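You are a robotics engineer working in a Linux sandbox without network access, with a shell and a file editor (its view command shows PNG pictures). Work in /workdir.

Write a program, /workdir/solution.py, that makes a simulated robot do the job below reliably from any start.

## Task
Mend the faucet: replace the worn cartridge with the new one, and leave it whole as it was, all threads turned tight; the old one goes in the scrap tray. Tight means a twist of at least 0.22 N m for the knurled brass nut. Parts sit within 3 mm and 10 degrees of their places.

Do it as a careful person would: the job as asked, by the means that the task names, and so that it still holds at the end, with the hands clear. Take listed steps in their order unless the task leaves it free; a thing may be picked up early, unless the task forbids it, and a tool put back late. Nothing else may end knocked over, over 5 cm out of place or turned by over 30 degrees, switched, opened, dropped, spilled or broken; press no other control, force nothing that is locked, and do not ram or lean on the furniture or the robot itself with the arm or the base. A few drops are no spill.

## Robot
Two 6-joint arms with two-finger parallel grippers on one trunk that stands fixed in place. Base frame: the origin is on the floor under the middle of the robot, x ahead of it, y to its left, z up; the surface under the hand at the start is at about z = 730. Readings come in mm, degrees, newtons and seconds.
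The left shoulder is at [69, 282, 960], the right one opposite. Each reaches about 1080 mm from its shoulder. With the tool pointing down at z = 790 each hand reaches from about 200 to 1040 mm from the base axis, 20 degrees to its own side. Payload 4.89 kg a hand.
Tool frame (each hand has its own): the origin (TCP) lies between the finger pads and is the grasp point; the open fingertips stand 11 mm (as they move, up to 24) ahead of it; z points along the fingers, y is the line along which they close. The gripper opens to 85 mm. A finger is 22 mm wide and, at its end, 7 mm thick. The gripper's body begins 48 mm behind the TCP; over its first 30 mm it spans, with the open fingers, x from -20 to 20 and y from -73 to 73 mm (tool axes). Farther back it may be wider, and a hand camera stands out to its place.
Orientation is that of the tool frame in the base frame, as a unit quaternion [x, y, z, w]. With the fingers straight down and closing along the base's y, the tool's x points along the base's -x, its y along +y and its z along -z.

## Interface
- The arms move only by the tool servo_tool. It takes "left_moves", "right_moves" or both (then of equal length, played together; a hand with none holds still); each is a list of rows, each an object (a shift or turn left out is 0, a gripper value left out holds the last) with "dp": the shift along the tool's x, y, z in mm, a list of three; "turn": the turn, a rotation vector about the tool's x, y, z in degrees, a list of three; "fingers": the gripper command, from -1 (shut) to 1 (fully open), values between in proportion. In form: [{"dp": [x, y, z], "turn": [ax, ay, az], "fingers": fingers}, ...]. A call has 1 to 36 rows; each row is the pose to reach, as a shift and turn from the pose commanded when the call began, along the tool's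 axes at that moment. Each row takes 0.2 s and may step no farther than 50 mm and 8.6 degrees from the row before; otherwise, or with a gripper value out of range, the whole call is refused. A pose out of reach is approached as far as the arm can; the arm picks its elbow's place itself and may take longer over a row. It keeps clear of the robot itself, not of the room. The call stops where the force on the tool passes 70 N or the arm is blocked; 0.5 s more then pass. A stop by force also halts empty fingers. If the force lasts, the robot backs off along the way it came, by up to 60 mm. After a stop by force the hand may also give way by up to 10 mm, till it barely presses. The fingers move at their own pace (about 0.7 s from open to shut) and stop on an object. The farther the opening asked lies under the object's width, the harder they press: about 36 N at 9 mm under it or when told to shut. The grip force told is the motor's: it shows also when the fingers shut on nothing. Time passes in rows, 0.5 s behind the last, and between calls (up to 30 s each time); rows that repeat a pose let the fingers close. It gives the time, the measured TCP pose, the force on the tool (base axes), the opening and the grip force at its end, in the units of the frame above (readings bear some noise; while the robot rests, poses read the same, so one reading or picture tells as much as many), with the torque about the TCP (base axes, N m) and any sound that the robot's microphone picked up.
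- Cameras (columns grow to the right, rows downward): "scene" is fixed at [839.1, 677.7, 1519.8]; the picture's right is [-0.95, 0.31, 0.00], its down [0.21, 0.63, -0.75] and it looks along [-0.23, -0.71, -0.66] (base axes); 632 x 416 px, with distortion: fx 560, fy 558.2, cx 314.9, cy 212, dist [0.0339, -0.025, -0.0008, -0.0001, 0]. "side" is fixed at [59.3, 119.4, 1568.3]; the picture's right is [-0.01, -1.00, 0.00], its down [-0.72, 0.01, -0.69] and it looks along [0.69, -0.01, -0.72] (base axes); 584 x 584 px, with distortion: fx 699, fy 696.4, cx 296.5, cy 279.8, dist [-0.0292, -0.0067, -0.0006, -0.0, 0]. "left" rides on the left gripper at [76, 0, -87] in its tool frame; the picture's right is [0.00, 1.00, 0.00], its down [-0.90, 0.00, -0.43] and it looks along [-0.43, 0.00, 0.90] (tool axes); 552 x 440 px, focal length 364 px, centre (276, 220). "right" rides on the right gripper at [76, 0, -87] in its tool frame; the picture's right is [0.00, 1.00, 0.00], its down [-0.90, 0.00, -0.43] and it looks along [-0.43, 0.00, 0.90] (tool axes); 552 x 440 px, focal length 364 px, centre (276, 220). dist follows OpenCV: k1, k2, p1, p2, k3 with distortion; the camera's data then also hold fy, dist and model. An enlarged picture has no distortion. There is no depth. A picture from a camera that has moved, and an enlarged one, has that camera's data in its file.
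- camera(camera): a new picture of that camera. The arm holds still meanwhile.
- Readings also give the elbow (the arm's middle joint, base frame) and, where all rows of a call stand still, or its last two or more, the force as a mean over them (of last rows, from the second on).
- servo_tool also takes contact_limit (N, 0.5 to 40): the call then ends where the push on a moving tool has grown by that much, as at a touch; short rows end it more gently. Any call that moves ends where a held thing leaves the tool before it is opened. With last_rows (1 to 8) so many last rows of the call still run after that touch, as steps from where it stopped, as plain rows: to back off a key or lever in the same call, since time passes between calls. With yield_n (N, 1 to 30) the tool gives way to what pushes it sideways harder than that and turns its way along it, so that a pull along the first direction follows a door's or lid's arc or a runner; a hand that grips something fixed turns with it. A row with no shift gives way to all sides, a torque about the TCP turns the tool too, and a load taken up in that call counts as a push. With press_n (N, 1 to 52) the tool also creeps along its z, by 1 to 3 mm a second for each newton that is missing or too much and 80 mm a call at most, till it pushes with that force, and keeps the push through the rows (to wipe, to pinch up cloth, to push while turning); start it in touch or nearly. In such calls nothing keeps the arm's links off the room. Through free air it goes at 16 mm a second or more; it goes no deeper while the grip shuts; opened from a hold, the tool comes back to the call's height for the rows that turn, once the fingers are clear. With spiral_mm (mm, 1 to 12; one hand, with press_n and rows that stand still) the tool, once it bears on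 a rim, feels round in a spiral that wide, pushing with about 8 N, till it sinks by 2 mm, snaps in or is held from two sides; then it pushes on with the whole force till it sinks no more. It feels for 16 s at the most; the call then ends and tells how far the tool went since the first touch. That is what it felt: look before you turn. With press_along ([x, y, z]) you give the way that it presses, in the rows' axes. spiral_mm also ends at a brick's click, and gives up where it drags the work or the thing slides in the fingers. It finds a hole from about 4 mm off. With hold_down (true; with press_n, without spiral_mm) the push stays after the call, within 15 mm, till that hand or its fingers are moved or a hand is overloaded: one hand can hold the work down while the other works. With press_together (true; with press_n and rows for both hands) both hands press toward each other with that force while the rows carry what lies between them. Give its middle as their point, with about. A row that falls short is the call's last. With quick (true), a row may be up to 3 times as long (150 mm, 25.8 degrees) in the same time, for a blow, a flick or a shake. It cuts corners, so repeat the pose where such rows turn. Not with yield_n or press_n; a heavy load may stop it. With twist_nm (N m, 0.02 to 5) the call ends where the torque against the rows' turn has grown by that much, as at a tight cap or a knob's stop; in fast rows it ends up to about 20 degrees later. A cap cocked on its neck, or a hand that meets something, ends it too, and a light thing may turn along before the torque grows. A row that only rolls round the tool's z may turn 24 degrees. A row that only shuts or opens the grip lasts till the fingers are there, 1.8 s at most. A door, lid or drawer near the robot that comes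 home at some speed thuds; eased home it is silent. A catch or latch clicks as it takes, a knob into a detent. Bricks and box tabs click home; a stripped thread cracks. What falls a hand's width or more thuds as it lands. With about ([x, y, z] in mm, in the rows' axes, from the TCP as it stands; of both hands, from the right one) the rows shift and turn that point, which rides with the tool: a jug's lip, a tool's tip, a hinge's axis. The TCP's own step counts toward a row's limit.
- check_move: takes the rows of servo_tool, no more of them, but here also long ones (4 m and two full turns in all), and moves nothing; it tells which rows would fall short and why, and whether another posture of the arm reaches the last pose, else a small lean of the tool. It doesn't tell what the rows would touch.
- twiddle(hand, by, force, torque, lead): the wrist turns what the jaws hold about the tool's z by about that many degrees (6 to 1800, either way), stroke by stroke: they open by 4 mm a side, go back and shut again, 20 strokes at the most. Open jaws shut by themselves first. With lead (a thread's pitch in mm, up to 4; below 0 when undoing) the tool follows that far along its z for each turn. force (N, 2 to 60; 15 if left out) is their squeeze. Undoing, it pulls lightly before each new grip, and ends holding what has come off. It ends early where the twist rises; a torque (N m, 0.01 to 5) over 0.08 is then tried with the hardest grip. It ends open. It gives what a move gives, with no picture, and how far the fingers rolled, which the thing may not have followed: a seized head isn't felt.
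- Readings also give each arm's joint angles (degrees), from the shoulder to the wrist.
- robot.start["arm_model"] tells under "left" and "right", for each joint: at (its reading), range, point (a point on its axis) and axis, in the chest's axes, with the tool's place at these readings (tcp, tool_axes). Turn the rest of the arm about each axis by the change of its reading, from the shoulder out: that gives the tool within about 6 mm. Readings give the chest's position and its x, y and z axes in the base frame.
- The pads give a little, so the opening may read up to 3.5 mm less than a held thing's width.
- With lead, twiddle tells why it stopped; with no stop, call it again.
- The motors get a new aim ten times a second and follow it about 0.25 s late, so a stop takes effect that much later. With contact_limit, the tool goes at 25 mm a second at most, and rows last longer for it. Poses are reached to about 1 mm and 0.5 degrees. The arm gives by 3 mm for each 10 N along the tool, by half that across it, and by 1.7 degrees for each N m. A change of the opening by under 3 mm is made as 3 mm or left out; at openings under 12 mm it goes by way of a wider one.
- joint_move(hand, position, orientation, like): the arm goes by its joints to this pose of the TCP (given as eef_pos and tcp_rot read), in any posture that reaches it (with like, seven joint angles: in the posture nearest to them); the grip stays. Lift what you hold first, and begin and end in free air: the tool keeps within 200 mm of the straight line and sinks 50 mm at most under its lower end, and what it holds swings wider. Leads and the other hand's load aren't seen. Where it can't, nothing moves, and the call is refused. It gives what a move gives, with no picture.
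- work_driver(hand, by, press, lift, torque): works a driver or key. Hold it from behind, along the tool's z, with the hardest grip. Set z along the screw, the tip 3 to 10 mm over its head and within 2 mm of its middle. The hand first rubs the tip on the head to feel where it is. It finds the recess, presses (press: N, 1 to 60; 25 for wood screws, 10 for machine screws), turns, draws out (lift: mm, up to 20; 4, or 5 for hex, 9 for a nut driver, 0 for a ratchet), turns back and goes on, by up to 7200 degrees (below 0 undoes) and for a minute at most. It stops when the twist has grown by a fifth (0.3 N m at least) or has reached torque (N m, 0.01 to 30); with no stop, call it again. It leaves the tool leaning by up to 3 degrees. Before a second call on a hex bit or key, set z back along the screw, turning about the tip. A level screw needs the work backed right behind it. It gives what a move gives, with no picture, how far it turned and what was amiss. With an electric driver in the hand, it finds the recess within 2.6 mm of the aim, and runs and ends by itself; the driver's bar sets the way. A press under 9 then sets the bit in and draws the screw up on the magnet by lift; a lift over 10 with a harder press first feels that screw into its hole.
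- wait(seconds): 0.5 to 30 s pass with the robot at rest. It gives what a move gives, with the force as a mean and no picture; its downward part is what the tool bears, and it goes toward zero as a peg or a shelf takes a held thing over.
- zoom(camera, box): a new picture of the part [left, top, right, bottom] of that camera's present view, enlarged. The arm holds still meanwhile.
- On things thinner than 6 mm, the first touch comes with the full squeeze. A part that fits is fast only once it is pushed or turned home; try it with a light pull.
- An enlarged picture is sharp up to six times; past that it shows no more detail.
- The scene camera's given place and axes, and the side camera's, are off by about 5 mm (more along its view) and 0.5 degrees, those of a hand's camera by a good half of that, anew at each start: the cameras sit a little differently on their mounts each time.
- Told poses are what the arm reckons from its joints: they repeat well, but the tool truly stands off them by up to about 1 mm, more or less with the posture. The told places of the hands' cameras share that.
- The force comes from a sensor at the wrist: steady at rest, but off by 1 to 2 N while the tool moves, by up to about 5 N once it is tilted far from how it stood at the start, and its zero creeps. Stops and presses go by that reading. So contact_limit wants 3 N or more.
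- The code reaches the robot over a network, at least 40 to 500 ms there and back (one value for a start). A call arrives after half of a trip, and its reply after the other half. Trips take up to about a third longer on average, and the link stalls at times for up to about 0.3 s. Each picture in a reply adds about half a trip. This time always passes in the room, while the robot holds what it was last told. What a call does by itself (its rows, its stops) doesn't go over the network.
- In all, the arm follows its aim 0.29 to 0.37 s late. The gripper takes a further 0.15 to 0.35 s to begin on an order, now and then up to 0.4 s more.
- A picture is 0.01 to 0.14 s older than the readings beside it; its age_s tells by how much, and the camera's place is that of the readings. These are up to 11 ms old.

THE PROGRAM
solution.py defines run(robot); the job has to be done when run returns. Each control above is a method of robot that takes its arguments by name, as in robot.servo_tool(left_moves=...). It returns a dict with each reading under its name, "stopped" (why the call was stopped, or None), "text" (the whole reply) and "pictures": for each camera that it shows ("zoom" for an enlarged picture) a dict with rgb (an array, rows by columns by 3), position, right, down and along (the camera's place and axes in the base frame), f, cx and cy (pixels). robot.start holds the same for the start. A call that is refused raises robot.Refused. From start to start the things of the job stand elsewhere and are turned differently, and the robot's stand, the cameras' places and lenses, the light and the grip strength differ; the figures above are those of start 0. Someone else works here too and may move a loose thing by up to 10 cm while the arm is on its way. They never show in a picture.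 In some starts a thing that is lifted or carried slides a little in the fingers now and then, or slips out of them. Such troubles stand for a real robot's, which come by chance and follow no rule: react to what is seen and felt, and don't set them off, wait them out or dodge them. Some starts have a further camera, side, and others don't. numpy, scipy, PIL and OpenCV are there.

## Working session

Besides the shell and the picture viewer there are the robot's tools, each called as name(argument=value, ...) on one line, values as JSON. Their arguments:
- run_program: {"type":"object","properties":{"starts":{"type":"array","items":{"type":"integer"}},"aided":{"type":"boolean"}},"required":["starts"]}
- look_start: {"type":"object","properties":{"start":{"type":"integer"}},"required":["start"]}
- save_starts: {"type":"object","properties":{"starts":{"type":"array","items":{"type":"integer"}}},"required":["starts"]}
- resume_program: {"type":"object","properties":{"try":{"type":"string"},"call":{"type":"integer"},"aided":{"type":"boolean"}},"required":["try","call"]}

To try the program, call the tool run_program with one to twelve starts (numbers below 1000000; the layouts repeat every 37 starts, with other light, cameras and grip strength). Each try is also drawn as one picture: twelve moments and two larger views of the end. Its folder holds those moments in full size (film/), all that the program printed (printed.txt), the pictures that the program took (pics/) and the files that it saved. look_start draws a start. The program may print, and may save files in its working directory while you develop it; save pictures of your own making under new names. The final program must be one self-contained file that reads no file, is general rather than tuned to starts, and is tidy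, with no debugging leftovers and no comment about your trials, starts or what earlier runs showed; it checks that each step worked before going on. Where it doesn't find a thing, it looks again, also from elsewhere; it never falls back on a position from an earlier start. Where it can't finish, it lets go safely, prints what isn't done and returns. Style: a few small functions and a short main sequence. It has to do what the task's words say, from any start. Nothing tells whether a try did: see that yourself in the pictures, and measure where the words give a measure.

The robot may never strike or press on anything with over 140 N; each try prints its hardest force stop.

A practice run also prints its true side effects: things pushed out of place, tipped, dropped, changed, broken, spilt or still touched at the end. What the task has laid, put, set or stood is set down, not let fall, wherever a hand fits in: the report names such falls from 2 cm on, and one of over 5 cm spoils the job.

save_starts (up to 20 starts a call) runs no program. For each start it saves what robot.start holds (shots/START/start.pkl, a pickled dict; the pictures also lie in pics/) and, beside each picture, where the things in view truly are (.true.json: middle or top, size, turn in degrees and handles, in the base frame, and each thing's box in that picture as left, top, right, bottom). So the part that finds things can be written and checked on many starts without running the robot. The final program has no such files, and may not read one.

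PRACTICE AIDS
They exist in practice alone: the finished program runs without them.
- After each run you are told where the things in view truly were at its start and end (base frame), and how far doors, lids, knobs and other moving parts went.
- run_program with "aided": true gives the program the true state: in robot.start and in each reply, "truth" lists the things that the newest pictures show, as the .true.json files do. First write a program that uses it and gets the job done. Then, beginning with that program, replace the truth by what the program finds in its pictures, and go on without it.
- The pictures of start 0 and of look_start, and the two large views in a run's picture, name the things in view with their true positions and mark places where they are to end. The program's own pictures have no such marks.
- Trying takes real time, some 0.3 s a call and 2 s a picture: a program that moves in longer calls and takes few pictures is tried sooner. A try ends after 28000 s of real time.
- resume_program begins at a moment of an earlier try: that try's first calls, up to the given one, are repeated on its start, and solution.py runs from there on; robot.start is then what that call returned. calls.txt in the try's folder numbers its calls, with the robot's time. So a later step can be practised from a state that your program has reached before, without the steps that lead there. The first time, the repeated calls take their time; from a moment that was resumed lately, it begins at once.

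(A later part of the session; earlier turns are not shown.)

run_program(starts=[0,1,2,7,8,10,11,12], aided=true)

```text
start 0: the program ran to its end; ended at 831 s after 308 calls; force stops 0; side effects: none; picture: runs/017_start0/film.png
truly, at the start (base frame, mm): new cartridge middle [605.0, 197.0, 765.0], turned -121.0 degrees; knurled brass nut middle [686.0, 106.0, 831.0], turned -135.0 degrees; faucet handle middle [713.0, 79.0, 874.0], turned -135.0 degrees; scrap tray top [540.0, 12.0, 734.0], turned -135.0 degrees; scrap tray middle [540.0, 12.0, 745.0], turned -135.0 degrees; faucet leaflet middle [915.0, -123.0, 987.0], turned -135.0 degrees; blue breaker middle [810.0, 414.0, 764.0], turned -133.0 degrees; white breaker middle [850.0, 454.0, 764.0], turned -136.0 degrees; blue breaker middle [887.0, 336.0, 764.0], turned -135.0 degrees
truly, at the end (base frame, mm): new cartridge middle [684.0, 107.0, 841.0], turned -135.0 degrees; knurled brass nut middle [750.0, -105.0, 744.0], turned -43.0 degrees; faucet handle middle [794.0, 213.0, 758.0], turned -137.0 degrees; worn cartridge middle [539.0, 12.0, 769.0], turned -151.0 degrees; scrap tray top [540.0, 12.0, 734.0], turned -135.0 degrees; faucet leaflet middle [915.0, -123.0, 987.0], turned -135.0 degrees; scrap tray middle [540.0, 12.0, 745.0], turned -135.0 degrees; battery charger middle [1032.0, -354.0, 826.0], turned 135.0 degrees; spare battery middle [1146.0, -240.0, 825.0], turned 135.0 degrees
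A mishap: a move was stopped: SABOTAGE: the held thing left the tool.
A mishap: a move was stopped: SABOTAGE: the held thing left the tool.
A mishap: a move was stopped: SABOTAGE: the held thing left the tool.
A mishap: a move was stopped: stopped in row 5 (left hand): the held thing left the tool; the commanded pose is now the measured one.
A mishap: a move was stopped: SABOTAGE: the held thing left the tool.
A mishap: the nut cannot be gripped where it lies.
A mishap: the nut cannot be gripped where it lies.
A mishap: the nut cannot be gripped where it lies.
A mishap: the nut cannot be gripped where it lies.
Stopped: the work on the nut failed again and again. Not done: screw the nut tight, press the handle on.

start 1: the program ran to its end; ended at 690 s after 162 calls; force stops 0; side effects: faucet handle on the floor; picture: runs/017_start1/film.png
truly, at the start (base frame, mm): new cartridge middle [799.0, -25.0, 765.0], turned -172.0 degrees; knurled brass nut middle [710.0, 40.0, 831.0], turned -180.0 degrees; faucet handle middle [710.0, 2.0, 874.0], turned -180.0 degrees; scrap tray top [556.0, -13.0, 734.0], turned 164.0 degrees; faucet leaflet middle [710.0, -284.0, 987.0], turned -180.0 degrees; scrap tray middle [556.0, -13.0, 745.0], turned 164.0 degrees
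truly, at the end (base frame, mm): new cartridge middle [799.0, -25.0, 765.0], turned -172.0 degrees; knurled brass nut middle [710.0, 40.0, 831.0], turned -180.0 degrees; faucet handle middle [342.0, 719.0, 18.0], turned -157.0 degrees; worn cartridge middle [710.0, 42.0, 841.0], turned 180.0 degrees; scrap tray top [556.0, -13.0, 734.0], turned 164.0 degrees; faucet leaflet middle [710.0, -284.0, 987.0], turned -180.0 degrees; scrap tray middle [556.0, -13.0, 745.0], turned 164.0 degrees; red breaker middle [1015.0, -50.0, 764.0], turned 178.0 degrees; blue breaker middle [1015.0, 60.0, 764.0], turned -180.0 degrees; blue breaker middle [1015.0, 170.0, 764.0], turned -178.0 degrees; blue breaker middle [1065.0, -50.0, 764.0], turned -179.0 degrees; red breaker middle [1072.0, 60.0, 764.0], turned -180.0 degrees
truly, parts that move: spare battery catch slides from 0 (shut) to 4 (open) mm: -0 at the start, -0 to -0 on the way, -0 at the end
A mishap: a move was stopped: SABOTAGE: the held thing left the tool.
A mishap: the handle is not where it was.
A mishap: the handle is not where it was.
A mishap: the handle is not where it was.
A mishap: the handle is not where it was.
A mishap: the handle is not where it was.
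Stopped: the work on the handle failed again and again. Not done: take the handle off, unscrew the nut, put the worn cartridge in the tray, put the new cartridge in, screw the nut tight, press the handle on.

start 2: the program ran to its end; ended at 1178 s after 349 calls; force stops 0; side effects: none; picture: runs/017_start2/film.png
truly, at the start (base frame, mm): new cartridge middle [267.0, 657.0, 765.0], turned -175.0 degrees; knurled brass nut middle [410.0, 510.0, 831.0], turned -90.0 degrees; faucet handle middle [448.0, 510.0, 874.0], turned -90.0 degrees; scrap tray top [375.0, 387.0, 734.0], turned -83.0 degrees; scrap tray middle [375.0, 387.0, 745.0], turned -83.0 degrees; faucet leaflet middle [734.0, 510.0, 987.0], turned -90.0 degrees; blue breaker middle [390.0, 815.0, 764.0], turned -90.0 degrees; blue breaker middle [280.0, 815.0, 764.0], turned -88.0 degrees
truly, at the end (base frame, mm): new cartridge middle [409.0, 510.0, 841.0], turned -93.0 degrees; knurled brass nut middle [410.0, 510.0, 831.0], turned 110.0 degrees; faucet handle middle [520.0, 805.0, 752.0], turned 68.0 degrees; worn cartridge middle [374.0, 387.0, 769.0], turned -90.0 degrees; scrap tray top [375.0, 387.0, 734.0], turned -83.0 degrees; faucet leaflet middle [734.0, 510.0, 987.0], turned -90.0 degrees; scrap tray middle [375.0, 387.0, 745.0], turned -83.0 degrees; battery charger middle [980.0, 430.0, 826.0], turned 180.0 degrees
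truly, parts that move: spare battery catch slides from 0 (shut) to 4 (open) mm: -0 at the start, -0 to -0 on the way, -0 at the end
A mishap: a move was stopped: SABOTAGE: the held thing left the tool.
A mishap: the handle is nowhere to be seen.
A mishap: the handle is nowhere to be seen.
A mishap: the handle is nowhere to be seen.
A mishap: the handle is nowhere to be seen.
A mishap: the handle is nowhere to be seen.
Stopped: the work on the handle failed again and again. Not done: press the handle on.

start 7: the program ran to its end; ended at 1440 s after 265 calls; force stops 0; side effects: none; picture: runs/017_start7/film.png
truly, at the start (base frame, mm): new cartridge middle [980.0, 103.0, 765.0], turned -121.0 degrees; knurled brass nut middle [792.0, 0.0, 831.0], turned -135.0 degrees; faucet handle middle [819.0, -27.0, 874.0], turned -135.0 degrees; scrap tray top [731.0, -167.0, 734.0], turned -123.0 degrees; scrap tray middle [731.0, -167.0, 745.0], turned -123.0 degrees; faucet leaflet middle [1021.0, -229.0, 987.0], turned -135.0 degrees
truly, at the end (base frame, mm): new cartridge middle [980.0, 103.0, 765.0], turned -121.0 degrees; knurled brass nut middle [792.0, 0.0, 831.0], turned -135.0 degrees; faucet handle middle [871.0, 182.0, 748.0], turned -32.0 degrees; worn cartridge middle [791.0, 1.0, 841.0], turned -135.0 degrees; scrap tray top [731.0, -167.0, 734.0], turned -123.0 degrees; blue breaker middle [993.0, 230.0, 764.0], turned -135.0 degrees; blue breaker middle [916.0, 308.0, 764.0], turned -133.0 degrees; red breaker middle [1034.0, 270.0, 764.0], turned -135.0 degrees; red breaker middle [1071.0, 152.0, 764.0], turned -137.0 degrees; white breaker middle [956.0, 348.0, 764.0], turned -136.0 degrees; blue breaker middle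 [1107.0, 187.0, 764.0], turned -134.0 degrees; white breaker middle [1075.0, 311.0, 764.0], turned -133.0 degrees; wide green breaker middle [1149.0, 230.0, 764.0], turned -136.0 degrees; faucet leaflet middle [1021.0, -229.0, 987.0], turned -135.0 degrees; scrap tray middle [731.0, -167.0, 745.0], turned -123.0 degrees
A mishap: a move was stopped: SABOTAGE: the held thing left the tool.
A mishap: the handle is nowhere to be seen.
A mishap: the handle is nowhere to be seen.
A mishap: the handle is nowhere to be seen.
A mishap: the handle is not where it was.
A mishap: the handle is not where it was.
Stopped: the work on the handle failed again and again. Not done: take the handle off, unscrew the nut, put the worn cartridge in the tray, put the new cartridge in, screw the nut tight, press the handle on.

start 8: the program ran to its end; ended at 480 s after 178 calls; force stops 0; side effects: worn cartridge was dropped, not set down; picture: runs/017_start8/film.png
truly, at the start (base frame, mm): new cartridge middle [679.0, 259.0, 765.0], turned 179.0 degrees; knurled brass nut middle [615.0, 35.0, 831.0], turned -135.0 degrees; faucet handle middle [642.0, 8.0, 874.0], turned -135.0 degrees; scrap tray top [474.0, -20.0, 734.0], turned -116.0 degrees; blue breaker middle [739.0, 343.0, 764.0], turned -133.0 degrees; faucet leaflet middle [857.0, -184.0, 987.0], turned -135.0 degrees; white breaker middle [779.0, 383.0, 764.0], turned -136.0 degrees; blue breaker middle [817.0, 265.0, 764.0], turned -135.0 degrees; red breaker middle [820.0, 424.0, 764.0], turned -137.0 degrees; scrap tray middle [474.0, -20.0, 745.0], turned -116.0 degrees; red breaker middle [857.0, 305.0, 764.0], turned -135.0 degrees; white breaker middle [898.0, 346.0, 764.0], turned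 -133.0 degrees; red breaker middle [894.0, 187.0, 764.0], turned -137.0 degrees
truly, at the end (base frame, mm): new cartridge middle [679.0, 259.0, 765.0], turned 179.0 degrees; knurled brass nut middle [759.0, 118.0, 744.0], turned 3.0 degrees; faucet handle middle [662.0, 120.0, 758.0], turned -151.0 degrees; worn cartridge middle [494.0, -52.0, 753.0], turned 147.0 degrees; scrap tray top [476.0, -32.0, 734.0], turned -130.0 degrees; scrap tray middle [476.0, -32.0, 745.0], turned -130.0 degrees; faucet leaflet middle [857.0, -184.0, 987.0], turned -135.0 degrees
A mishap: a move was stopped: SABOTAGE: the held thing left the tool.
A mishap: a move was stopped: SABOTAGE: the held thing left the tool.
A mishap: the worn cartridge slipped out.
A mishap: the worn cartridge cannot be gripped where it lies.
A mishap: the worn cartridge cannot be gripped where it lies.
A mishap: the worn cartridge cannot be gripped where it lies.
A mishap: the worn cartridge cannot be gripped where it lies.
Stopped: the work on the worn cartridge failed again and again. Not done: put the worn cartridge in the tray, put the new cartridge in, screw the nut tight, press the handle on.

start 10: the program ran to its end; ended at 425 s after 104 calls; force stops 0; side effects: none; picture: runs/017_start10/film.png
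truly, at the start (base frame, mm): new cartridge middle [725.0, 68.0, 765.0], turned 164.0 degrees; knurled brass nut middle [721.0, -71.0, 831.0], turned -135.0 degrees; faucet handle middle [748.0, -98.0, 874.0], turned -135.0 degrees; scrap tray top [582.0, -69.0, 734.0], turned -101.0 degrees; scrap tray middle [582.0, -69.0, 745.0], turned -101.0 degrees; faucet leaflet middle [950.0, -300.0, 987.0], turned -135.0 degrees
truly, at the end (base frame, mm): new cartridge middle [725.0, 68.0, 765.0], turned 164.0 degrees; knurled brass nut middle [721.0, -71.0, 831.0], turned -135.0 degrees; faucet handle middle [913.0, 36.0, 748.0], turned 94.0 degrees; worn cartridge middle [720.0, -70.0, 841.0], turned -135.0 degrees; scrap tray top [582.0, -69.0, 734.0], turned -101.0 degrees; red breaker middle [1001.0, 81.0, 764.0], turned -137.0 degrees; blue breaker middle [940.0, 171.0, 764.0], turned -116.0 degrees; blue breaker middle [1036.0, 117.0, 764.0], turned -134.0 degrees; faucet leaflet middle [950.0, -300.0, 987.0], turned -135.0 degrees; red breaker middle [967.0, 203.0, 764.0], turned -125.0 degrees; blue breaker middle [845.0, 237.0, 764.0], turned -133.0 degrees; white breaker middle [885.0, 277.0, 764.0], turned -136.0 degrees; wide green breaker middle [1078.0, 159.0, 764.0], turned -136.0 degrees; white breaker middle [1004.0, 240.0, 764.0], turned -133.0 degrees; scrap tray middle [582.0, -69.0, 745.0], turned -101.0 degrees; red breaker middle [926.0, 318.0, 764.0], turned -137.0 degrees
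A mishap: a move was stopped: SABOTAGE: the held thing left the tool.
A mishap: the handle cannot be gripped where it lies.
A mishap: the handle cannot be gripped where it lies.
A mishap: the handle cannot be gripped where it lies.
A mishap: the handle cannot be gripped where it lies.
A mishap: the handle cannot be gripped where it lies.
Stopped: the work on the handle failed again and again. Not done: take the handle off, unscrew the nut, put the worn cartridge in the tray, put the new cartridge in, screw the nut tight, press the handle on.

start 11: the program ran to its end; ended at 1916 s after 564 calls; force stops 0; side effects: none; picture: runs/017_start11/film.png
truly, at the start (base frame, mm): new cartridge middle [783.0, 78.0, 765.0], turned -22.0 degrees; knurled brass nut middle [686.0, 35.0, 831.0], turned -135.0 degrees; faucet handle middle [713.0, 8.0, 874.0], turned -135.0 degrees; scrap tray top [534.0, -70.0, 734.0], turned -134.0 degrees; blue breaker middle [810.0, 343.0, 764.0], turned -133.0 degrees; scrap tray middle [534.0, -70.0, 745.0], turned -134.0 degrees; white breaker middle [850.0, 383.0, 764.0], turned -136.0 degrees; blue breaker middle [887.0, 265.0, 764.0], turned -135.0 degrees; red breaker middle [891.0, 424.0, 764.0], turned -137.0 degrees; faucet leaflet middle [915.0, -193.0, 987.0], turned -135.0 degrees
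truly, at the end (base frame, mm): new cartridge middle [684.0, 37.0, 841.0], turned -135.0 degrees; knurled brass nut middle [686.0, 35.0, 831.0], turned 148.0 degrees; faucet handle middle [713.0, 9.0, 874.0], turned -135.0 degrees; worn cartridge middle [534.0, -70.0, 769.0], turned -120.0 degrees; scrap tray top [534.0, -70.0, 734.0], turned -134.0 degrees
truly, parts that move: spare battery catch slides from 0 (shut) to 4 (open) mm: -0 at the start, -0 to -0 on the way, -0 at the end
A mishap: a move was stopped: SABOTAGE: the held thing left the tool.
A mishap: a move was stopped: SABOTAGE: the held thing left the tool.
A mishap: a move was stopped: SABOTAGE: the held thing left the tool.
A mishap: a move was stopped: SABOTAGE: the held thing left the tool.
A mishap: the handle is not in the fingers.
A mishap: the handle is nowhere to be seen.
A mishap: the handle is nowhere to be seen.
The faucet is mended.

start 12: the program ran to its end; ended at 372 s after 149 calls; force stops 0; side effects: worn cartridge was dropped, not set down; picture: runs/017_start12/film.png
truly, at the start (base frame, mm): new cartridge middle [712.0, -398.0, 765.0], turned -116.0 degrees; knurled brass nut middle [610.0, -510.0, 831.0], turned -180.0 degrees; faucet handle middle [610.0, -548.0, 874.0], turned -180.0 degrees; scrap tray top [464.0, -461.0, 734.0], turned 147.0 degrees; faucet leaflet middle [604.0, -832.0, 987.0], turned -180.0 degrees; scrap tray middle [464.0, -461.0, 745.0], turned 147.0 degrees
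truly, at the end (base frame, mm): new cartridge middle [712.0, -398.0, 765.0], turned -116.0 degrees; knurled brass nut middle [692.0, -654.0, 744.0], turned 31.0 degrees; faucet handle middle [736.0, -511.0, 758.0], turned -179.0 degrees; worn cartridge middle [426.0, -453.0, 752.0], turned 146.0 degrees; scrap tray top [463.0, -457.0, 734.0], turned 149.0 degrees; scrap tray middle [463.0, -457.0, 745.0], turned 149.0 degrees; faucet leaflet middle [604.0, -832.0, 987.0], turned -180.0 degrees
truly, parts that move: spare battery catch slides from 0 (shut) to 4 (open) mm: -0 at the start, -0 to -0 on the way, -0 at the end
A mishap: a move was stopped: SABOTAGE: the held thing left the tool.
A mishap: the worn cartridge cannot be gripped where it lies.
A mishap: the worn cartridge cannot be gripped where it lies.
A mishap: the worn cartridge cannot be gripped where it lies.
A mishap: the worn cartridge cannot be gripped where it lies.
A mishap: the worn cartridge cannot be gripped where it lies.
Stopped: the work on the worn cartridge failed again and again. Not done: put the worn cartridge in the tray, put the new cartridge in, screw the nut tight, press the handle on.
```

```bash
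cd /workdir; ls; ls src dev runs | head -120; wc -l src/*
```

```text
dev
old
pics
runs
shots
solution.py
src
start0
dev:
build.sh
colours.py
core.py
drops.py
e1.py
e2.py
e3.py
e4.py
e5.py
e6.py
e7.py
fitdim.py
fitdim2.py
grip.py
lib0.py
log.py
m1.png
m2.png
mont.py
o1.txt
o2.txt
rect.py
rp.py
sh.py
summ.py
t10.py
t11.py
t5.py
t6.py
t7.py
t8.py
t9.py
tf.py
tp.py
tq.py
tr.py
tv1.py
tv2.py
util.py

runs:
003_start9
004_start0
005_start0
006_start0
007_start0
008_start0
009_start0
010_start0
011_start0
011_start24
012_start0
012_start12
012_start4
013_start1
013_start10
013_start11
013_start13
013_start2
013_start3
013_start4
013_start5
013_start6
013_start7
013_start8
013_start9
014_start2
015_start14
015_start15
015_start16
015_start17
015_start3
015_start4
015_start5
015_start6
016_start13
016_start14
016_start15
016_start16
016_start17
016_start18
016_start19
016_start3
016_start4
016_start5
016_start6
016_start9
017_start0
017_start1
017_start10
017_start11
017_start12
017_start2
017_start7
017_start8

src:
a_geometry.py
b1_solid.py
b2_parts.py
b3_vision.py
c_hand.py
d_bench.py
e_moves.py
   72 src/a_geometry.py
   77 src/b1_solid.py
   54 src/b2_parts.py
  190 src/b3_vision.py
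  126 src/c_hand.py
  316 src/d_bench.py
  360 src/e_moves.py
 1195 total
```

```bash
cd /workdir; cat src/a_geometry.py src/b1_solid.py src/b2_parts.py
```

```text
from collections import namedtuple
from functools import cache, partial
from itertools import product

import cv2
import numpy as np
from scipy.optimize import least_squares
from scipy.spatial import ConvexHull
from scipy.spatial.transform import Rotation


class Trouble(Exception):
    """A step that could not be done."""


# ---------------------------------------------------------------- poses (4 x 4 matrices, mm and degrees)

def shift(x=0.0, y=0.0, z=0.0):
    pose = np.eye(4)
    pose[:3, 3] = x, y, z
    return pose


def turn(x=0.0, y=0.0, z=0.0):
    pose = np.eye(4)
    pose[:3, :3] = Rotation.from_rotvec([x, y, z], degrees=True).as_matrix()
    return pose


def apply(pose, points):
    return np.asarray(points, float) @ pose[:3, :3].T + pose[:3, 3]


def rotvec(pose):
    return Rotation.from_matrix(pose[:3, :3]).as_rotvec(degrees=True)


def unit(v):
    return v / (np.linalg.norm(v, axis=-1, keepdims=True) + 1e-12)


def bearing(v):
    return np.degrees(np.arctan2(v[1], v[0]))


def tilt(pose):
    return np.degrees(np.arccos(np.clip(pose[2, 2], -1, 1)))


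def wrap(angle):
    return (angle + 180) % 360 - 180


def apart(a, b):
    """The level distance between two poses."""
    return np.linalg.norm((a - b)[:2, 3])


def at_height(pose, z):
    return shift(z=z - pose[2, 3]) @ pose


def best(scored):
    return max(scored, key=lambda item: item[0], default=(0, None))


def ranked(scored):
    return sorted(scored, key=lambda item: -item[0])


inv = np.linalg.inv
DOWN = turn(x=180)


# ---------------------------------------------------------------- shapes

class Solid:
    """A convex piece of a thing, with points along its edges and over its faces."""

    def __init__(self, paint, *corners):
        corners = np.vstack(corners).astype(float)
        hull = ConvexHull(corners)
        self.paint, self.corners = paint, corners
        self.planes = np.unique(hull.equations.round(5), axis=0)
        normals, edges = hull.equations[:, :3], []
        for face, others in enumerate(hull.neighbors):
            for k, other in enumerate(others):
                if face < other and normals[face] @ normals[other] < 0.9999:
                    a, b = corners[np.delete(hull.simplices[face], k)]
                    count = int(np.linalg.norm(b - a) / 1.5) + 1
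                    edges += [(a + (b - a) * (i + 0.5) / count, unit(b - a), normals[face], normals[other])
                              for i in range(count)]
        self.edges = np.array(edges)
        triangles = corners[hull.simplices]
        areas = np.linalg.norm(np.cross(*(triangles[:, 1:] - triangles[:, :1]).swapaxes(0, 1)), axis=1)
        chance = np.random.default_rng(0)
        faces = chance.choice(len(areas), 120, p=areas / areas.sum())
        self.skin = np.einsum("nk,nkd->nd", chance.dirichlet([1, 1, 1], len(faces)), triangles[faces])
        self.dots = np.vstack([corners[::len(corners) // 40 + 1], self.skin[::3]])

    def hides(self, points, eye):
        """Which points lie behind this solid, seen from the eye."""
        rays = eye - points
        height = (points + 0.3 * unit(rays)) @ self.planes[:, :3].T + self.planes[:, 3] + 0.01
        rate = rays @ self.planes[:, :3].T + 1e-9
        enter = np.where(rate < 0, -height / rate, 0).max(axis=1)
        leave = np.where(rate > 0, -height / rate, 1).min(axis=1)
        return np.maximum(enter, 0) < leave

    def outline(self, eye):
        """Points and directions of the creases and contours that face the eye."""
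        point, _, one, two = self.edges.swapaxes(0, 1)
        facing = [np.sum(normal * (eye - point), axis=1) > 0 for normal in (one, two)]
        crease = np.sum(one * two, axis=1) < 0.9
        return self.edges[(facing[0] != facing[1]) | (crease & facing[0]), :2]


def ring(radius, z, count=48):
    angles = np.linspace(0, 2 * np.pi, count, endpoint=False)
    return np.c_[radius * np.cos(angles), radius * np.sin(angles), np.full(count, z)]


def box(xs, ys, zs):
    return np.array([(x, y, z) for x in xs for y in ys for z in zs], float)


def grid(radius, step=4):
    steps = np.arange(-(radius // step), radius // step + 1) * step
    return box(steps, steps, [0])


def both(half):
    return -half, half


def dots(solids, pose):
    return apply(pose, np.vstack([solid.dots for solid in solids]))


def distance(points, solids, pose):
    """Roughly how far each point is from the thing; below zero inside it."""
    local = apply(inv(pose), points)
    return np.min([(local @ solid.planes[:, :3].T + solid.planes[:, 3]).max(axis=1) for solid in solids], axis=0)


def clearance(thing, others):
    """Roughly the gap between a thing and the nearest of the others, each given as (solids, pose)."""
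    return min((distance(dots(*a), *b).min() for other in others for a, b in ((thing, other), (other, thing))),
               default=np.inf)


# ---------------------------------------------------------------- the things, each with its origin under its middle
# z is up; x points to the faucet's front, where the slot for the cartridge's key is.

TABLE, PLATE = 730, 18.5
CARTRIDGE_SEAT, NUT_SEAT, HANDLE_SEAT, HUB_HEIGHT = 76, 87, 116.4, 37.7


def cartridge(body, stem):
    return [Solid(body, ring(16, 0), ring(17.5, 1.5), ring(17.5, 36)),
            Solid(stem, ring(12, 36), ring(12, 48)),
            Solid(stem, box(both(4.5), both(4.5), (48, 69))),
            Solid("red", box((17, 20.5), both(3.5), (14, 35)), [(17, 0, 10), (20.5, 0, 10)])]


NEW, WORN = cartridge("blue", "pale"), cartridge("drab", None)
NUT = [Solid("brass", ring(27, 0), ring(26.7, 28)),
       Solid(None, ring(13.4, 28), ring(13.4, 28.1)), Solid(None, ring(23.3, -0.1), ring(23.3, 0))]
HANDLE = [Solid(None, ring(24, 0), ring(24, 32.6), ring(19, 37.7)),
          Solid("pale", box([-20], both(11), (24.3, 33.2)), box([-100], both(8), (45.6, 54.5))),
          Solid(None, ring(13.5, -0.1), ring(13.5, 0)),
          Solid("blue", box((5.5, 10.5), (2.5, 7.5), (37.7, 37.8))),
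          Solid("red", box((5.5, 10.5), (-7.5, -2.5), (37.7, 37.8)))]
BODY = [Solid(None, box(both(54.8), both(54.8), (0, PLATE))),
        Solid(None, ring(24.8, PLATE), ring(24.8, 86)),
        Solid(None, ring(21.5, 86), ring(21.5, 101)),
        Solid(None, *[apply(shift(x, 0, z) @ turn(y=108), ring(11, 0, 16)) for x, z in ((-24, 44), (-178, 96))]),
        *[Solid("pale", ring(3.5, PLATE, 16) + corner, ring(3.5, PLATE + 1, 16) + corner)
          for corner in box(both(43.3), both(43.3), [0])]]
TRAY = [Solid("red", box(both(55), both(55), (0, 4))),
        *[Solid("red", apply(turn(z=a), box((55, 57), both(52), [0])), apply(turn(z=a), box((57, 60), both(55), [30])))
          for a in (0, 90, 180, 270)]]
KEEP_OUT = [Solid(None, box((-235, -500), (-700, 260), (0, 115))),
            Solid(None, box((-235, -500), both(260), [115]), box((-320, -500), both(260), [410])),
            Solid(None, box(both(235), (-280, -500), (0, 70)))]


def raised(solids, z):
    return [Solid(solid.paint, solid.corners + (0, 0, z)) for solid in solids]


FAUCET = BODY + raised(NUT, NUT_SEAT) + raised(HANDLE, HANDLE_SEAT)


@cache
def gripper(gap):
    """The two fingers, their links, the gripper's body and its camera, in the tool frame."""
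    tip, half = np.interp(gap, (10, 54, 85), (24, 19.5, 11)), gap / 2
    finger = np.vstack([box(both(11), (half, half + 8), [tip]), box(both(11), (half, half + 18), [tip - 38])])
    link = np.vstack([box(both(14), (half + 2, half + 30), [tip - 38]), box(both(20), (12, 62 + gap / 8), [-70])])
    return [*[Solid(None, piece * (1, side, 1)) for piece in (finger, link) for side in (1, -1)],
            Solid(None, box(both(20), both(40), [-48]), ring(40, -90, 12), ring(40, -200, 12)),
            Solid(None, box((-55, 97), both(16), (-82, -115)))]
```

```bash
cd /workdir; cat src/b3_vision.py src/c_hand.py
```

```text
# ---------------------------------------------------------------- seeing

def ramp(value, low, high):
    return np.clip((value - low) / (high - low), 0, 1)


def sample(image, pixels):
    u, v = pixels.reshape(-1, pixels.shape[-2], 2).astype("f4").transpose(2, 0, 1)
    return cv2.remap(image, u, v, cv2.INTER_LINEAR).reshape(pixels.shape[:-1] + image.shape[2:])


def paints(smooth):
    """How much each pixel looks like each paint, from 0 to 1."""
    warm, green = -np.diff(np.log(smooth + 8)).transpose(2, 0, 1)
    red, blue = ramp(warm - 0.6 * green, 0.2, 0.35), ramp(-warm - green, 0.05, 0.35)
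    pale = ramp(np.median(warm + green) - warm - green, 0.04, 0.16) * ramp(smooth[..., 1], 50, 80) * (1 - blue)
    return {"red": red, "blue": blue, "brass": ramp(green - 0.5 * warm, 0.25, 0.4), "pale": pale,
            "drab": (1 - red) * (1 - blue)}


class View:
    """A picture with its camera, as maps of edges and paints. `screens` are the known things, as (solids, pose)."""

    def __init__(self, picture, mount=np.eye(4), screens=()):
        rgb, self.f, self.screens = picture["rgb"], picture["f"], list(screens)
        self.centre = np.array([picture["cx"], picture["cy"]]) - 0.5
        if "dist" in picture:
            lens, plain = (np.array([[self.f, 0, self.centre[0]], [0, fy, self.centre[1]], [0, 0, 1]])
                           for fy in (picture["fy"], self.f))
            rgb = cv2.undistort(rgb, lens, np.array(picture["dist"]), None, plain)
        self.size = np.array(rgb.shape[1::-1])
        self.pose = np.eye(4)
        self.pose[:3] = np.column_stack([picture[key] for key in ("right", "down", "along", "position")])
        self.pose = self.pose @ mount
        smooth = cv2.GaussianBlur(rgb.astype("f4"), (0, 0), 0.9)
        self.paints = paints(smooth)
        dy, dx = self.slopes = np.gradient(np.log(smooth + 30), axis=(0, 1))
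        spin = np.dstack([np.sum(dx * dx - dy * dy, axis=2), np.sum(2 * dx * dy, axis=2)])
        self.grain = spin / (np.sum(dx * dx + dy * dy, axis=2, keepdims=True) + 0.025 ** 2)
        self.unclaimed = np.ones(rgb.shape[:2], "f4")
        for solids, pose in self.screens:
            points, pixels, _ = self.edges(solids, pose, 3000)
            for pixel, scale in zip(pixels.round().astype(int), self.scale(apply(pose, points))):
                cv2.circle(self.unclaimed, pixel.tolist(), int(1.5 * scale + 1.5), 0, -1)

    def project(self, points, mount=np.eye(4)):
        local = apply(inv(self.pose @ mount), points)
        return self.centre + self.f * local[..., :2] / np.maximum(local[..., 2:], 1)

    def scale(self, points):
        """Pixels to the millimetre at these points."""
        return self.f / np.maximum(apply(inv(self.pose), points)[..., 2], 50)

    def ground(self, pixels, z):
        rays = np.insert((pixels - self.centre) / self.f, 2, 1, axis=-1) @ self.pose[:3, :3].T
        return self.pose[:3, 3] + rays * (z - self.pose[2, 3]) / np.minimum(rays[..., 2:], -0.01)

    def shows(self, points, solids, pose):
        """Which points of a thing at this pose are in the picture and not hidden."""
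        points = apply(pose, points)
        pixels = self.project(points)
        seen = np.all((pixels > 3) & (pixels < self.size - 4), axis=1)
        for pieces, place in [(solids, pose), *self.screens]:
            local, eye = apply(inv(place), points), apply(inv(place), self.pose[:3, 3])
            for piece in pieces:
                seen[seen] = ~piece.hides(local[seen], eye)
        return seen

    def edges(self, solids, pose, most):
        """Points on the thing's visible edges, their pixels, and the edges' normals in the picture."""
        edges = np.vstack([solid.outline(apply(inv(pose), self.pose[:3, 3])) for solid in solids])
        edges = edges[::len(edges) // most + 1]
        points, ways = edges[self.shows(edges[:, 0], solids, pose)].swapaxes(0, 1)
        pixels = self.project(apply(pose, points))
        return points, pixels, unit(self.project(apply(pose, points + 0.1 * ways)) - pixels)[:, ::-1] * (1, -1)

    def patches(self, solids, pose):
        """Each of the thing's paints, with the visible points that bear it."""
        for paint in self.paints:
            skin = [solid.skin for solid in solids if solid.paint == paint]
            if skin:
                skin = np.vstack(skin)[::len(skin)]
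                skin = skin[self.shows(skin, solids, pose)]
                if len(skin) > 5:
                    yield paint, apply(pose, skin)

    def scores(self, solids, poses, slides):
        """For each pose and each slide of it, roughly how well the thing matches the picture there."""
        blur = max(2.2 * self.scale(poses[0][:3, 3]), 1)
        lines, stripes = (cv2.GaussianBlur(self.grain * self.unclaimed[..., None], (0, 0), k * blur) for k in (1, 3))
        grain = (lines - 0.8 * stripes) * 1.4 * max(blur / 1.5, 1) ** 0.5
        scores = np.zeros((len(poses), len(slides)))
        for pose, score in zip(poses, scores):
            points, _, normals = self.edges(solids, pose, 200)
            if len(points) > 15:
                spin = np.c_[normals[:, 0] ** 2 - normals[:, 1] ** 2, 2 * normals[:, 0] * normals[:, 1]]
                score += np.sum(sample(grain, self.project(apply(pose, points) + slides[:, None])) * spin, axis=(1, 2))
                score /= len(points) + 20
                for paint, patch in self.patches(solids, pose):
                    share = sample(self.paints[paint], self.project(patch + slides[:, None])).mean(axis=1)
                    score += (0.5 if paint == "brass" else 0.2) * (share - 0.4)
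        return scores

    def blobs(self, paint, height, least, most):
        """Places, at that height over the table, of the patches of this paint that have so many square millimetres."""
        _, _, stats, middles = cv2.connectedComponentsWithStats((self.paints[paint] > 0.5).astype("u1"))
        places = self.ground(middles[1:], TABLE + height)
        areas = stats[1:, 4] / self.scale(places) ** 2
        return list(places[(least < areas) & (areas < most)])

    def news(self, before):
        """Places with edges that are due neither to known things nor to what an earlier picture shows, as (amount, place)."""
        places = self.ground(np.indices(self.size).T, TABLE + 20)
        old = cv2.dilate(np.linalg.norm(before.grain, axis=2), np.ones((5, 5)))
        new = np.linalg.norm(self.grain, axis=2) * self.unclaimed - 1 + sample(1 - old, before.project(places))
        amounts = cv2.GaussianBlur(ramp(new, 0.3, 0.6), (0, 0), 14)
        for _ in range(3):
            peak = np.unravel_index(amounts.argmax(), amounts.shape)
            yield amounts[peak], places[peak]
            amounts[np.linalg.norm(places - places[peak], axis=2) < 60] = 0


def search(solids, poses, views, slides=np.zeros((1, 3))):
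    """These poses, each slid to where it matches the pictures best, as (score, pose), best first."""
    scores = sum(view.scores(solids, poses, slides) for view in views)
    return ranked((score.max(), shift(*slides[score.argmax()]) @ pose) for pose, score in zip(poses, scores))


def matches(solids, pose, view, reach):
    """Pairs points on the thing's edges with the picture's best edge within `reach` millimetres, if there is one."""
    points, pixels, normals = view.edges(solids, pose, 600)
    if not len(points):
        return points, pixels, normals, np.zeros(0, bool)
    steps = np.linspace(-1, 1, 21)
    line = pixels[:, None] + normals[:, None] * steps[:, None] * max(reach * view.scale(apply(pose, points[0])), 1.8)
    dy, dx = (sample(slope, line) for slope in view.slopes)
    nx, ny = normals.T[:, :, None, None]
    across, along = np.linalg.norm([nx * dx + ny * dy, ny * dx - nx * dy], axis=3)
    peak = np.pad((across[:, 1:-1] >= across[:, :-2]) & (across[:, 1:-1] > across[:, 2:]), ((0, 0), (1, 1)))
    worth = np.sqrt(across) * (1 - 0.5 * steps ** 2) * (peak & (across > 0.012) & (across > 1.7 * along))
    return points, line[np.arange(len(line)), worth.argmax(axis=1)], normals, worth.max(axis=1) > 0


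def nudge(values):
    return shift(*values[:3]) @ turn(*values[3:])


def refine(solids, pose, views, play, axes=np.eye(4), mount_play=(0,) * 6, reaches=(4, 2.5, 1.5, 1, 0.7)):
    """Fits the thing's edges to the pictures; returns its pose and the correction of the camera's mount.

    `play` is how far it may shift along the axes, turn about them, and spin about its own axis.
    """
    play = np.r_[play, mount_play]
    free, values, mounted = play > 0, np.zeros(13), np.eye(4)
    frame = axes.copy()
    frame[:3, 3] = apply(pose, (0, 0, 20))

    def unpack(x):
        values[free] = x * play[free]
        return frame @ nudge(values[:6]) @ inv(frame) @ pose @ turn(z=values[6]), nudge(values[7:])

    def errors(x):
        fitted, mount = unpack(x)
        misses = np.concatenate([
            np.sum((view.project(apply(fitted, points), inv(mounted) @ mount) - pixels) * normals, axis=1)[met]
            / max(view.scale(pose[:3, 3]) * reach / 3, 0.6) for view, (points, pixels, normals, met) in zip(views, pairs)])
        return np.r_[x, np.sign(misses) * np.sqrt(np.log1p(misses ** 2))]

    x = np.zeros(free.sum())
    for reach in reaches:
        pairs = [matches(solids, unpack(x)[0], view, reach) for view in views]
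        x = least_squares(errors, x, max_nfev=5).x
        for view in views:
            view.pose = view.pose @ inv(mounted) @ unpack(x)[1]
        mounted = unpack(x)[1]
    return unpack(x)


def likeness(solids, pose, views):
    """From 0 to 1, how well the pictures bear out the thing at this pose."""
    met, painted = [], {}
    for view in views:
        _, pixels, _, found = matches(solids, pose, view, 0.8)
        met += list(found[view.unclaimed[tuple(pixels.clip(0, view.size - 1).astype(int).T[::-1])] > 0])
        for paint, patch in view.patches(solids, pose):
            painted.setdefault(paint, []).extend(sample(view.paints[paint], view.project(patch)))
    shares = [min(np.mean(values) / (0.8 if paint == "drab" else 0.35), 1) ** 2 for paint, values in painted.items()]
    return sum(met) / (len(met) + 20) * np.exp(np.mean(np.log(0.15 + 0.85 * np.array(shares or [0.7]))))


# ---------------------------------------------------------------- one arm

TRAVEL = TABLE + 238


def above(tool, height=TRAVEL):
    """The tool drawn back along its fingers to the height at which it travels."""
    return tool @ shift(z=(height - tool[2, 3]) / tool[2, 2])


class Hand:
    """An arm with its gripper. It keeps the commanded pose, from which servo_tool counts its rows."""

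    def __init__(self, robot, side):
        self.robot, self.side, self.told = robot, side, robot.start
        self.base = np.add(robot.start["chest position"], robot.start["arm_model"][side]["point"][0])
        self.aim, self.opening, self.heard = self.pose, 85, ""

    def reading(self, name):
        return np.array(self.told[f"{self.side}_{name}"])

    @property
    def pose(self):
        pose = shift(*self.reading("eef_pos"))
        pose[:3, :3] = Rotation.from_quat(self.reading("tcp_rot")).as_matrix()
        return pose

    @property
    def gap(self):
        return float(self.reading("finger_gap"))

    def posture(self, pose):
        """For a tool pose: the reach to spare, the wrist's roll, the arm's bearing, and balls round the wrist."""
        side = 1 if self.side == "left" else -1
        wrist = pose[:3, 3] - 242 * pose[:3, 2]
        radius = np.linalg.norm((wrist - self.base)[:2])
        azimuth = bearing(wrist - self.base) + side * np.degrees(np.arcsin(134 / max(radius, 135)))
        out, across = turn(z=azimuth)[:3, :2].T
        link = unit(np.cross(pose[:3, 2], across))
        inner = wrist - 100 * link
        outer = inner + 127 * side * across
        spare = min(817 - np.hypot((inner - self.base) @ out, inner[2] - self.base[2]), radius - 300)
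        roll = bearing([-link @ pose[:3, 0], -link @ pose[:3, 1]])
        return spare, roll, azimuth, np.c_[[wrist, inner, outer], [75, 70, 70]]

    def reaches(self, pose):
        spare, roll = self.posture(pose)[:2]
        return spare > 12 and abs(roll) < 165

    def rolled(self, pose, roll):
        """The pose turned about the fingers so that the wrist has this roll."""
        return pose @ turn(z=self.posture(pose)[1] - roll)

    def path(self, goal, step):
        """Poses along the straight line to the goal; the wrist turns the way that keeps it off its end stop."""
        ends = []
        for pose in (self.aim, goal):
            axis = np.cross([0, 0, -1], pose[:3, 2])
            lean = unit(axis) * np.degrees(np.arctan2(np.linalg.norm(axis), -pose[2, 2]))
            yaw = bearing((turn(*-lean) @ pose)[:, 0])
            _, roll, azimuth, _ = self.posture(pose)
            middle = azimuth + 180 + roll
            ends.append(np.r_[pose[:3, 3], lean, middle + wrap(yaw - middle)])
        change = ends[1] - ends[0]
        count = int(1.5 * max(np.linalg.norm(change[:3]) / step, (np.linalg.norm(change[3:6]) + abs(change[6])) / 7.8)) + 1
        ease = np.arange(1, count + 1) / count
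        places = ends[0] + np.outer(ease ** 2 * (3 - 2 * ease), change)
        return [shift(*p[:3]) @ turn(*p[3:6]) @ turn(z=p[6]) @ DOWN for p in places]

    def send(self, rows, **options):
        """One servo_tool call. Returns why it stopped early, or None."""
        self.told = self.robot.servo_tool(**{f"{self.side}_moves": rows}, **options)
        self.heard += self.told["text"].partition("heard:")[2]
        short = "out of reach" if "out of reach" in self.told["text"] else None
        stopped = self.told["stopped"] or short
        if stopped or "press_n" in options:
            self.aim = self.pose
        else:
            self.aim = self.aim @ shift(*rows[-1].get("dp", [])) @ turn(*rows[-1].get("turn", []))
        return stopped

    def follow(self, poses, **options):
        for first in range(0, len(poses), 22):
            steps = [inv(self.aim) @ pose for pose in poses[first:first + 22]]
            stopped = self.send([{"dp": s[:3, 3].tolist(), "turn": rotvec(s).tolist()} for s in steps], **options)
            if stopped:
                return stopped

    def go(self, goal, step=40):
        """A move through free air."""
        stopped = self.follow(self.path(goal, step))
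        if stopped:
            raise Trouble(f"a move was stopped: {stopped}")
        error = inv(self.aim) @ self.pose
        self.aim = self.aim @ shift(*error[:3, 3] / 2) @ turn(*rotvec(error) / 2)

    def draw_back(self, height=TRAVEL):
        """Goes back along the fingers to this height, or as far as the arm reaches."""
        self.follow([pose for pose in self.path(above(self.aim, height), 40) if self.posture(pose)[0] > 0])

    def settle(self, goal):
        """A move through free air that ends as close to the goal as the joints' friction lets it."""
        for _ in range(4):
            self.go(goal)
            error = inv(goal) @ self.pose
            if np.linalg.norm(error[:3, 3]) < 0.6 and np.linalg.norm(rotvec(error)) < 0.6:
                return

    def feel(self, drop, limit=5):
        """Goes straight down until it touches, by `drop` at the most. Returns whether it touched."""
        depths = np.linspace(0, drop, int(abs(drop) / 3) + 2)[1:]
        return bool(self.follow([shift(z=-d) @ self.aim for d in depths], contact_limit=limit))

    def roll(self, angle, advance=0.0, step=20, **options):
        parts = np.linspace(0, 1, int(abs(angle) / step) + 2)[1:]
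        return self.send([{"dp": [0, 0, advance * k], "turn": [0, 0, angle * k]} for k in parts], **options)

    def shut(self, gap=0):
        self.send([{"fingers": gap / 42.5 - 1}])

    def open(self, gap=None):
        """Opens the fingers to this gap, or as far as they were opened last."""
        self.opening = min(gap or self.opening, 85)
        self.shut(self.opening)
```

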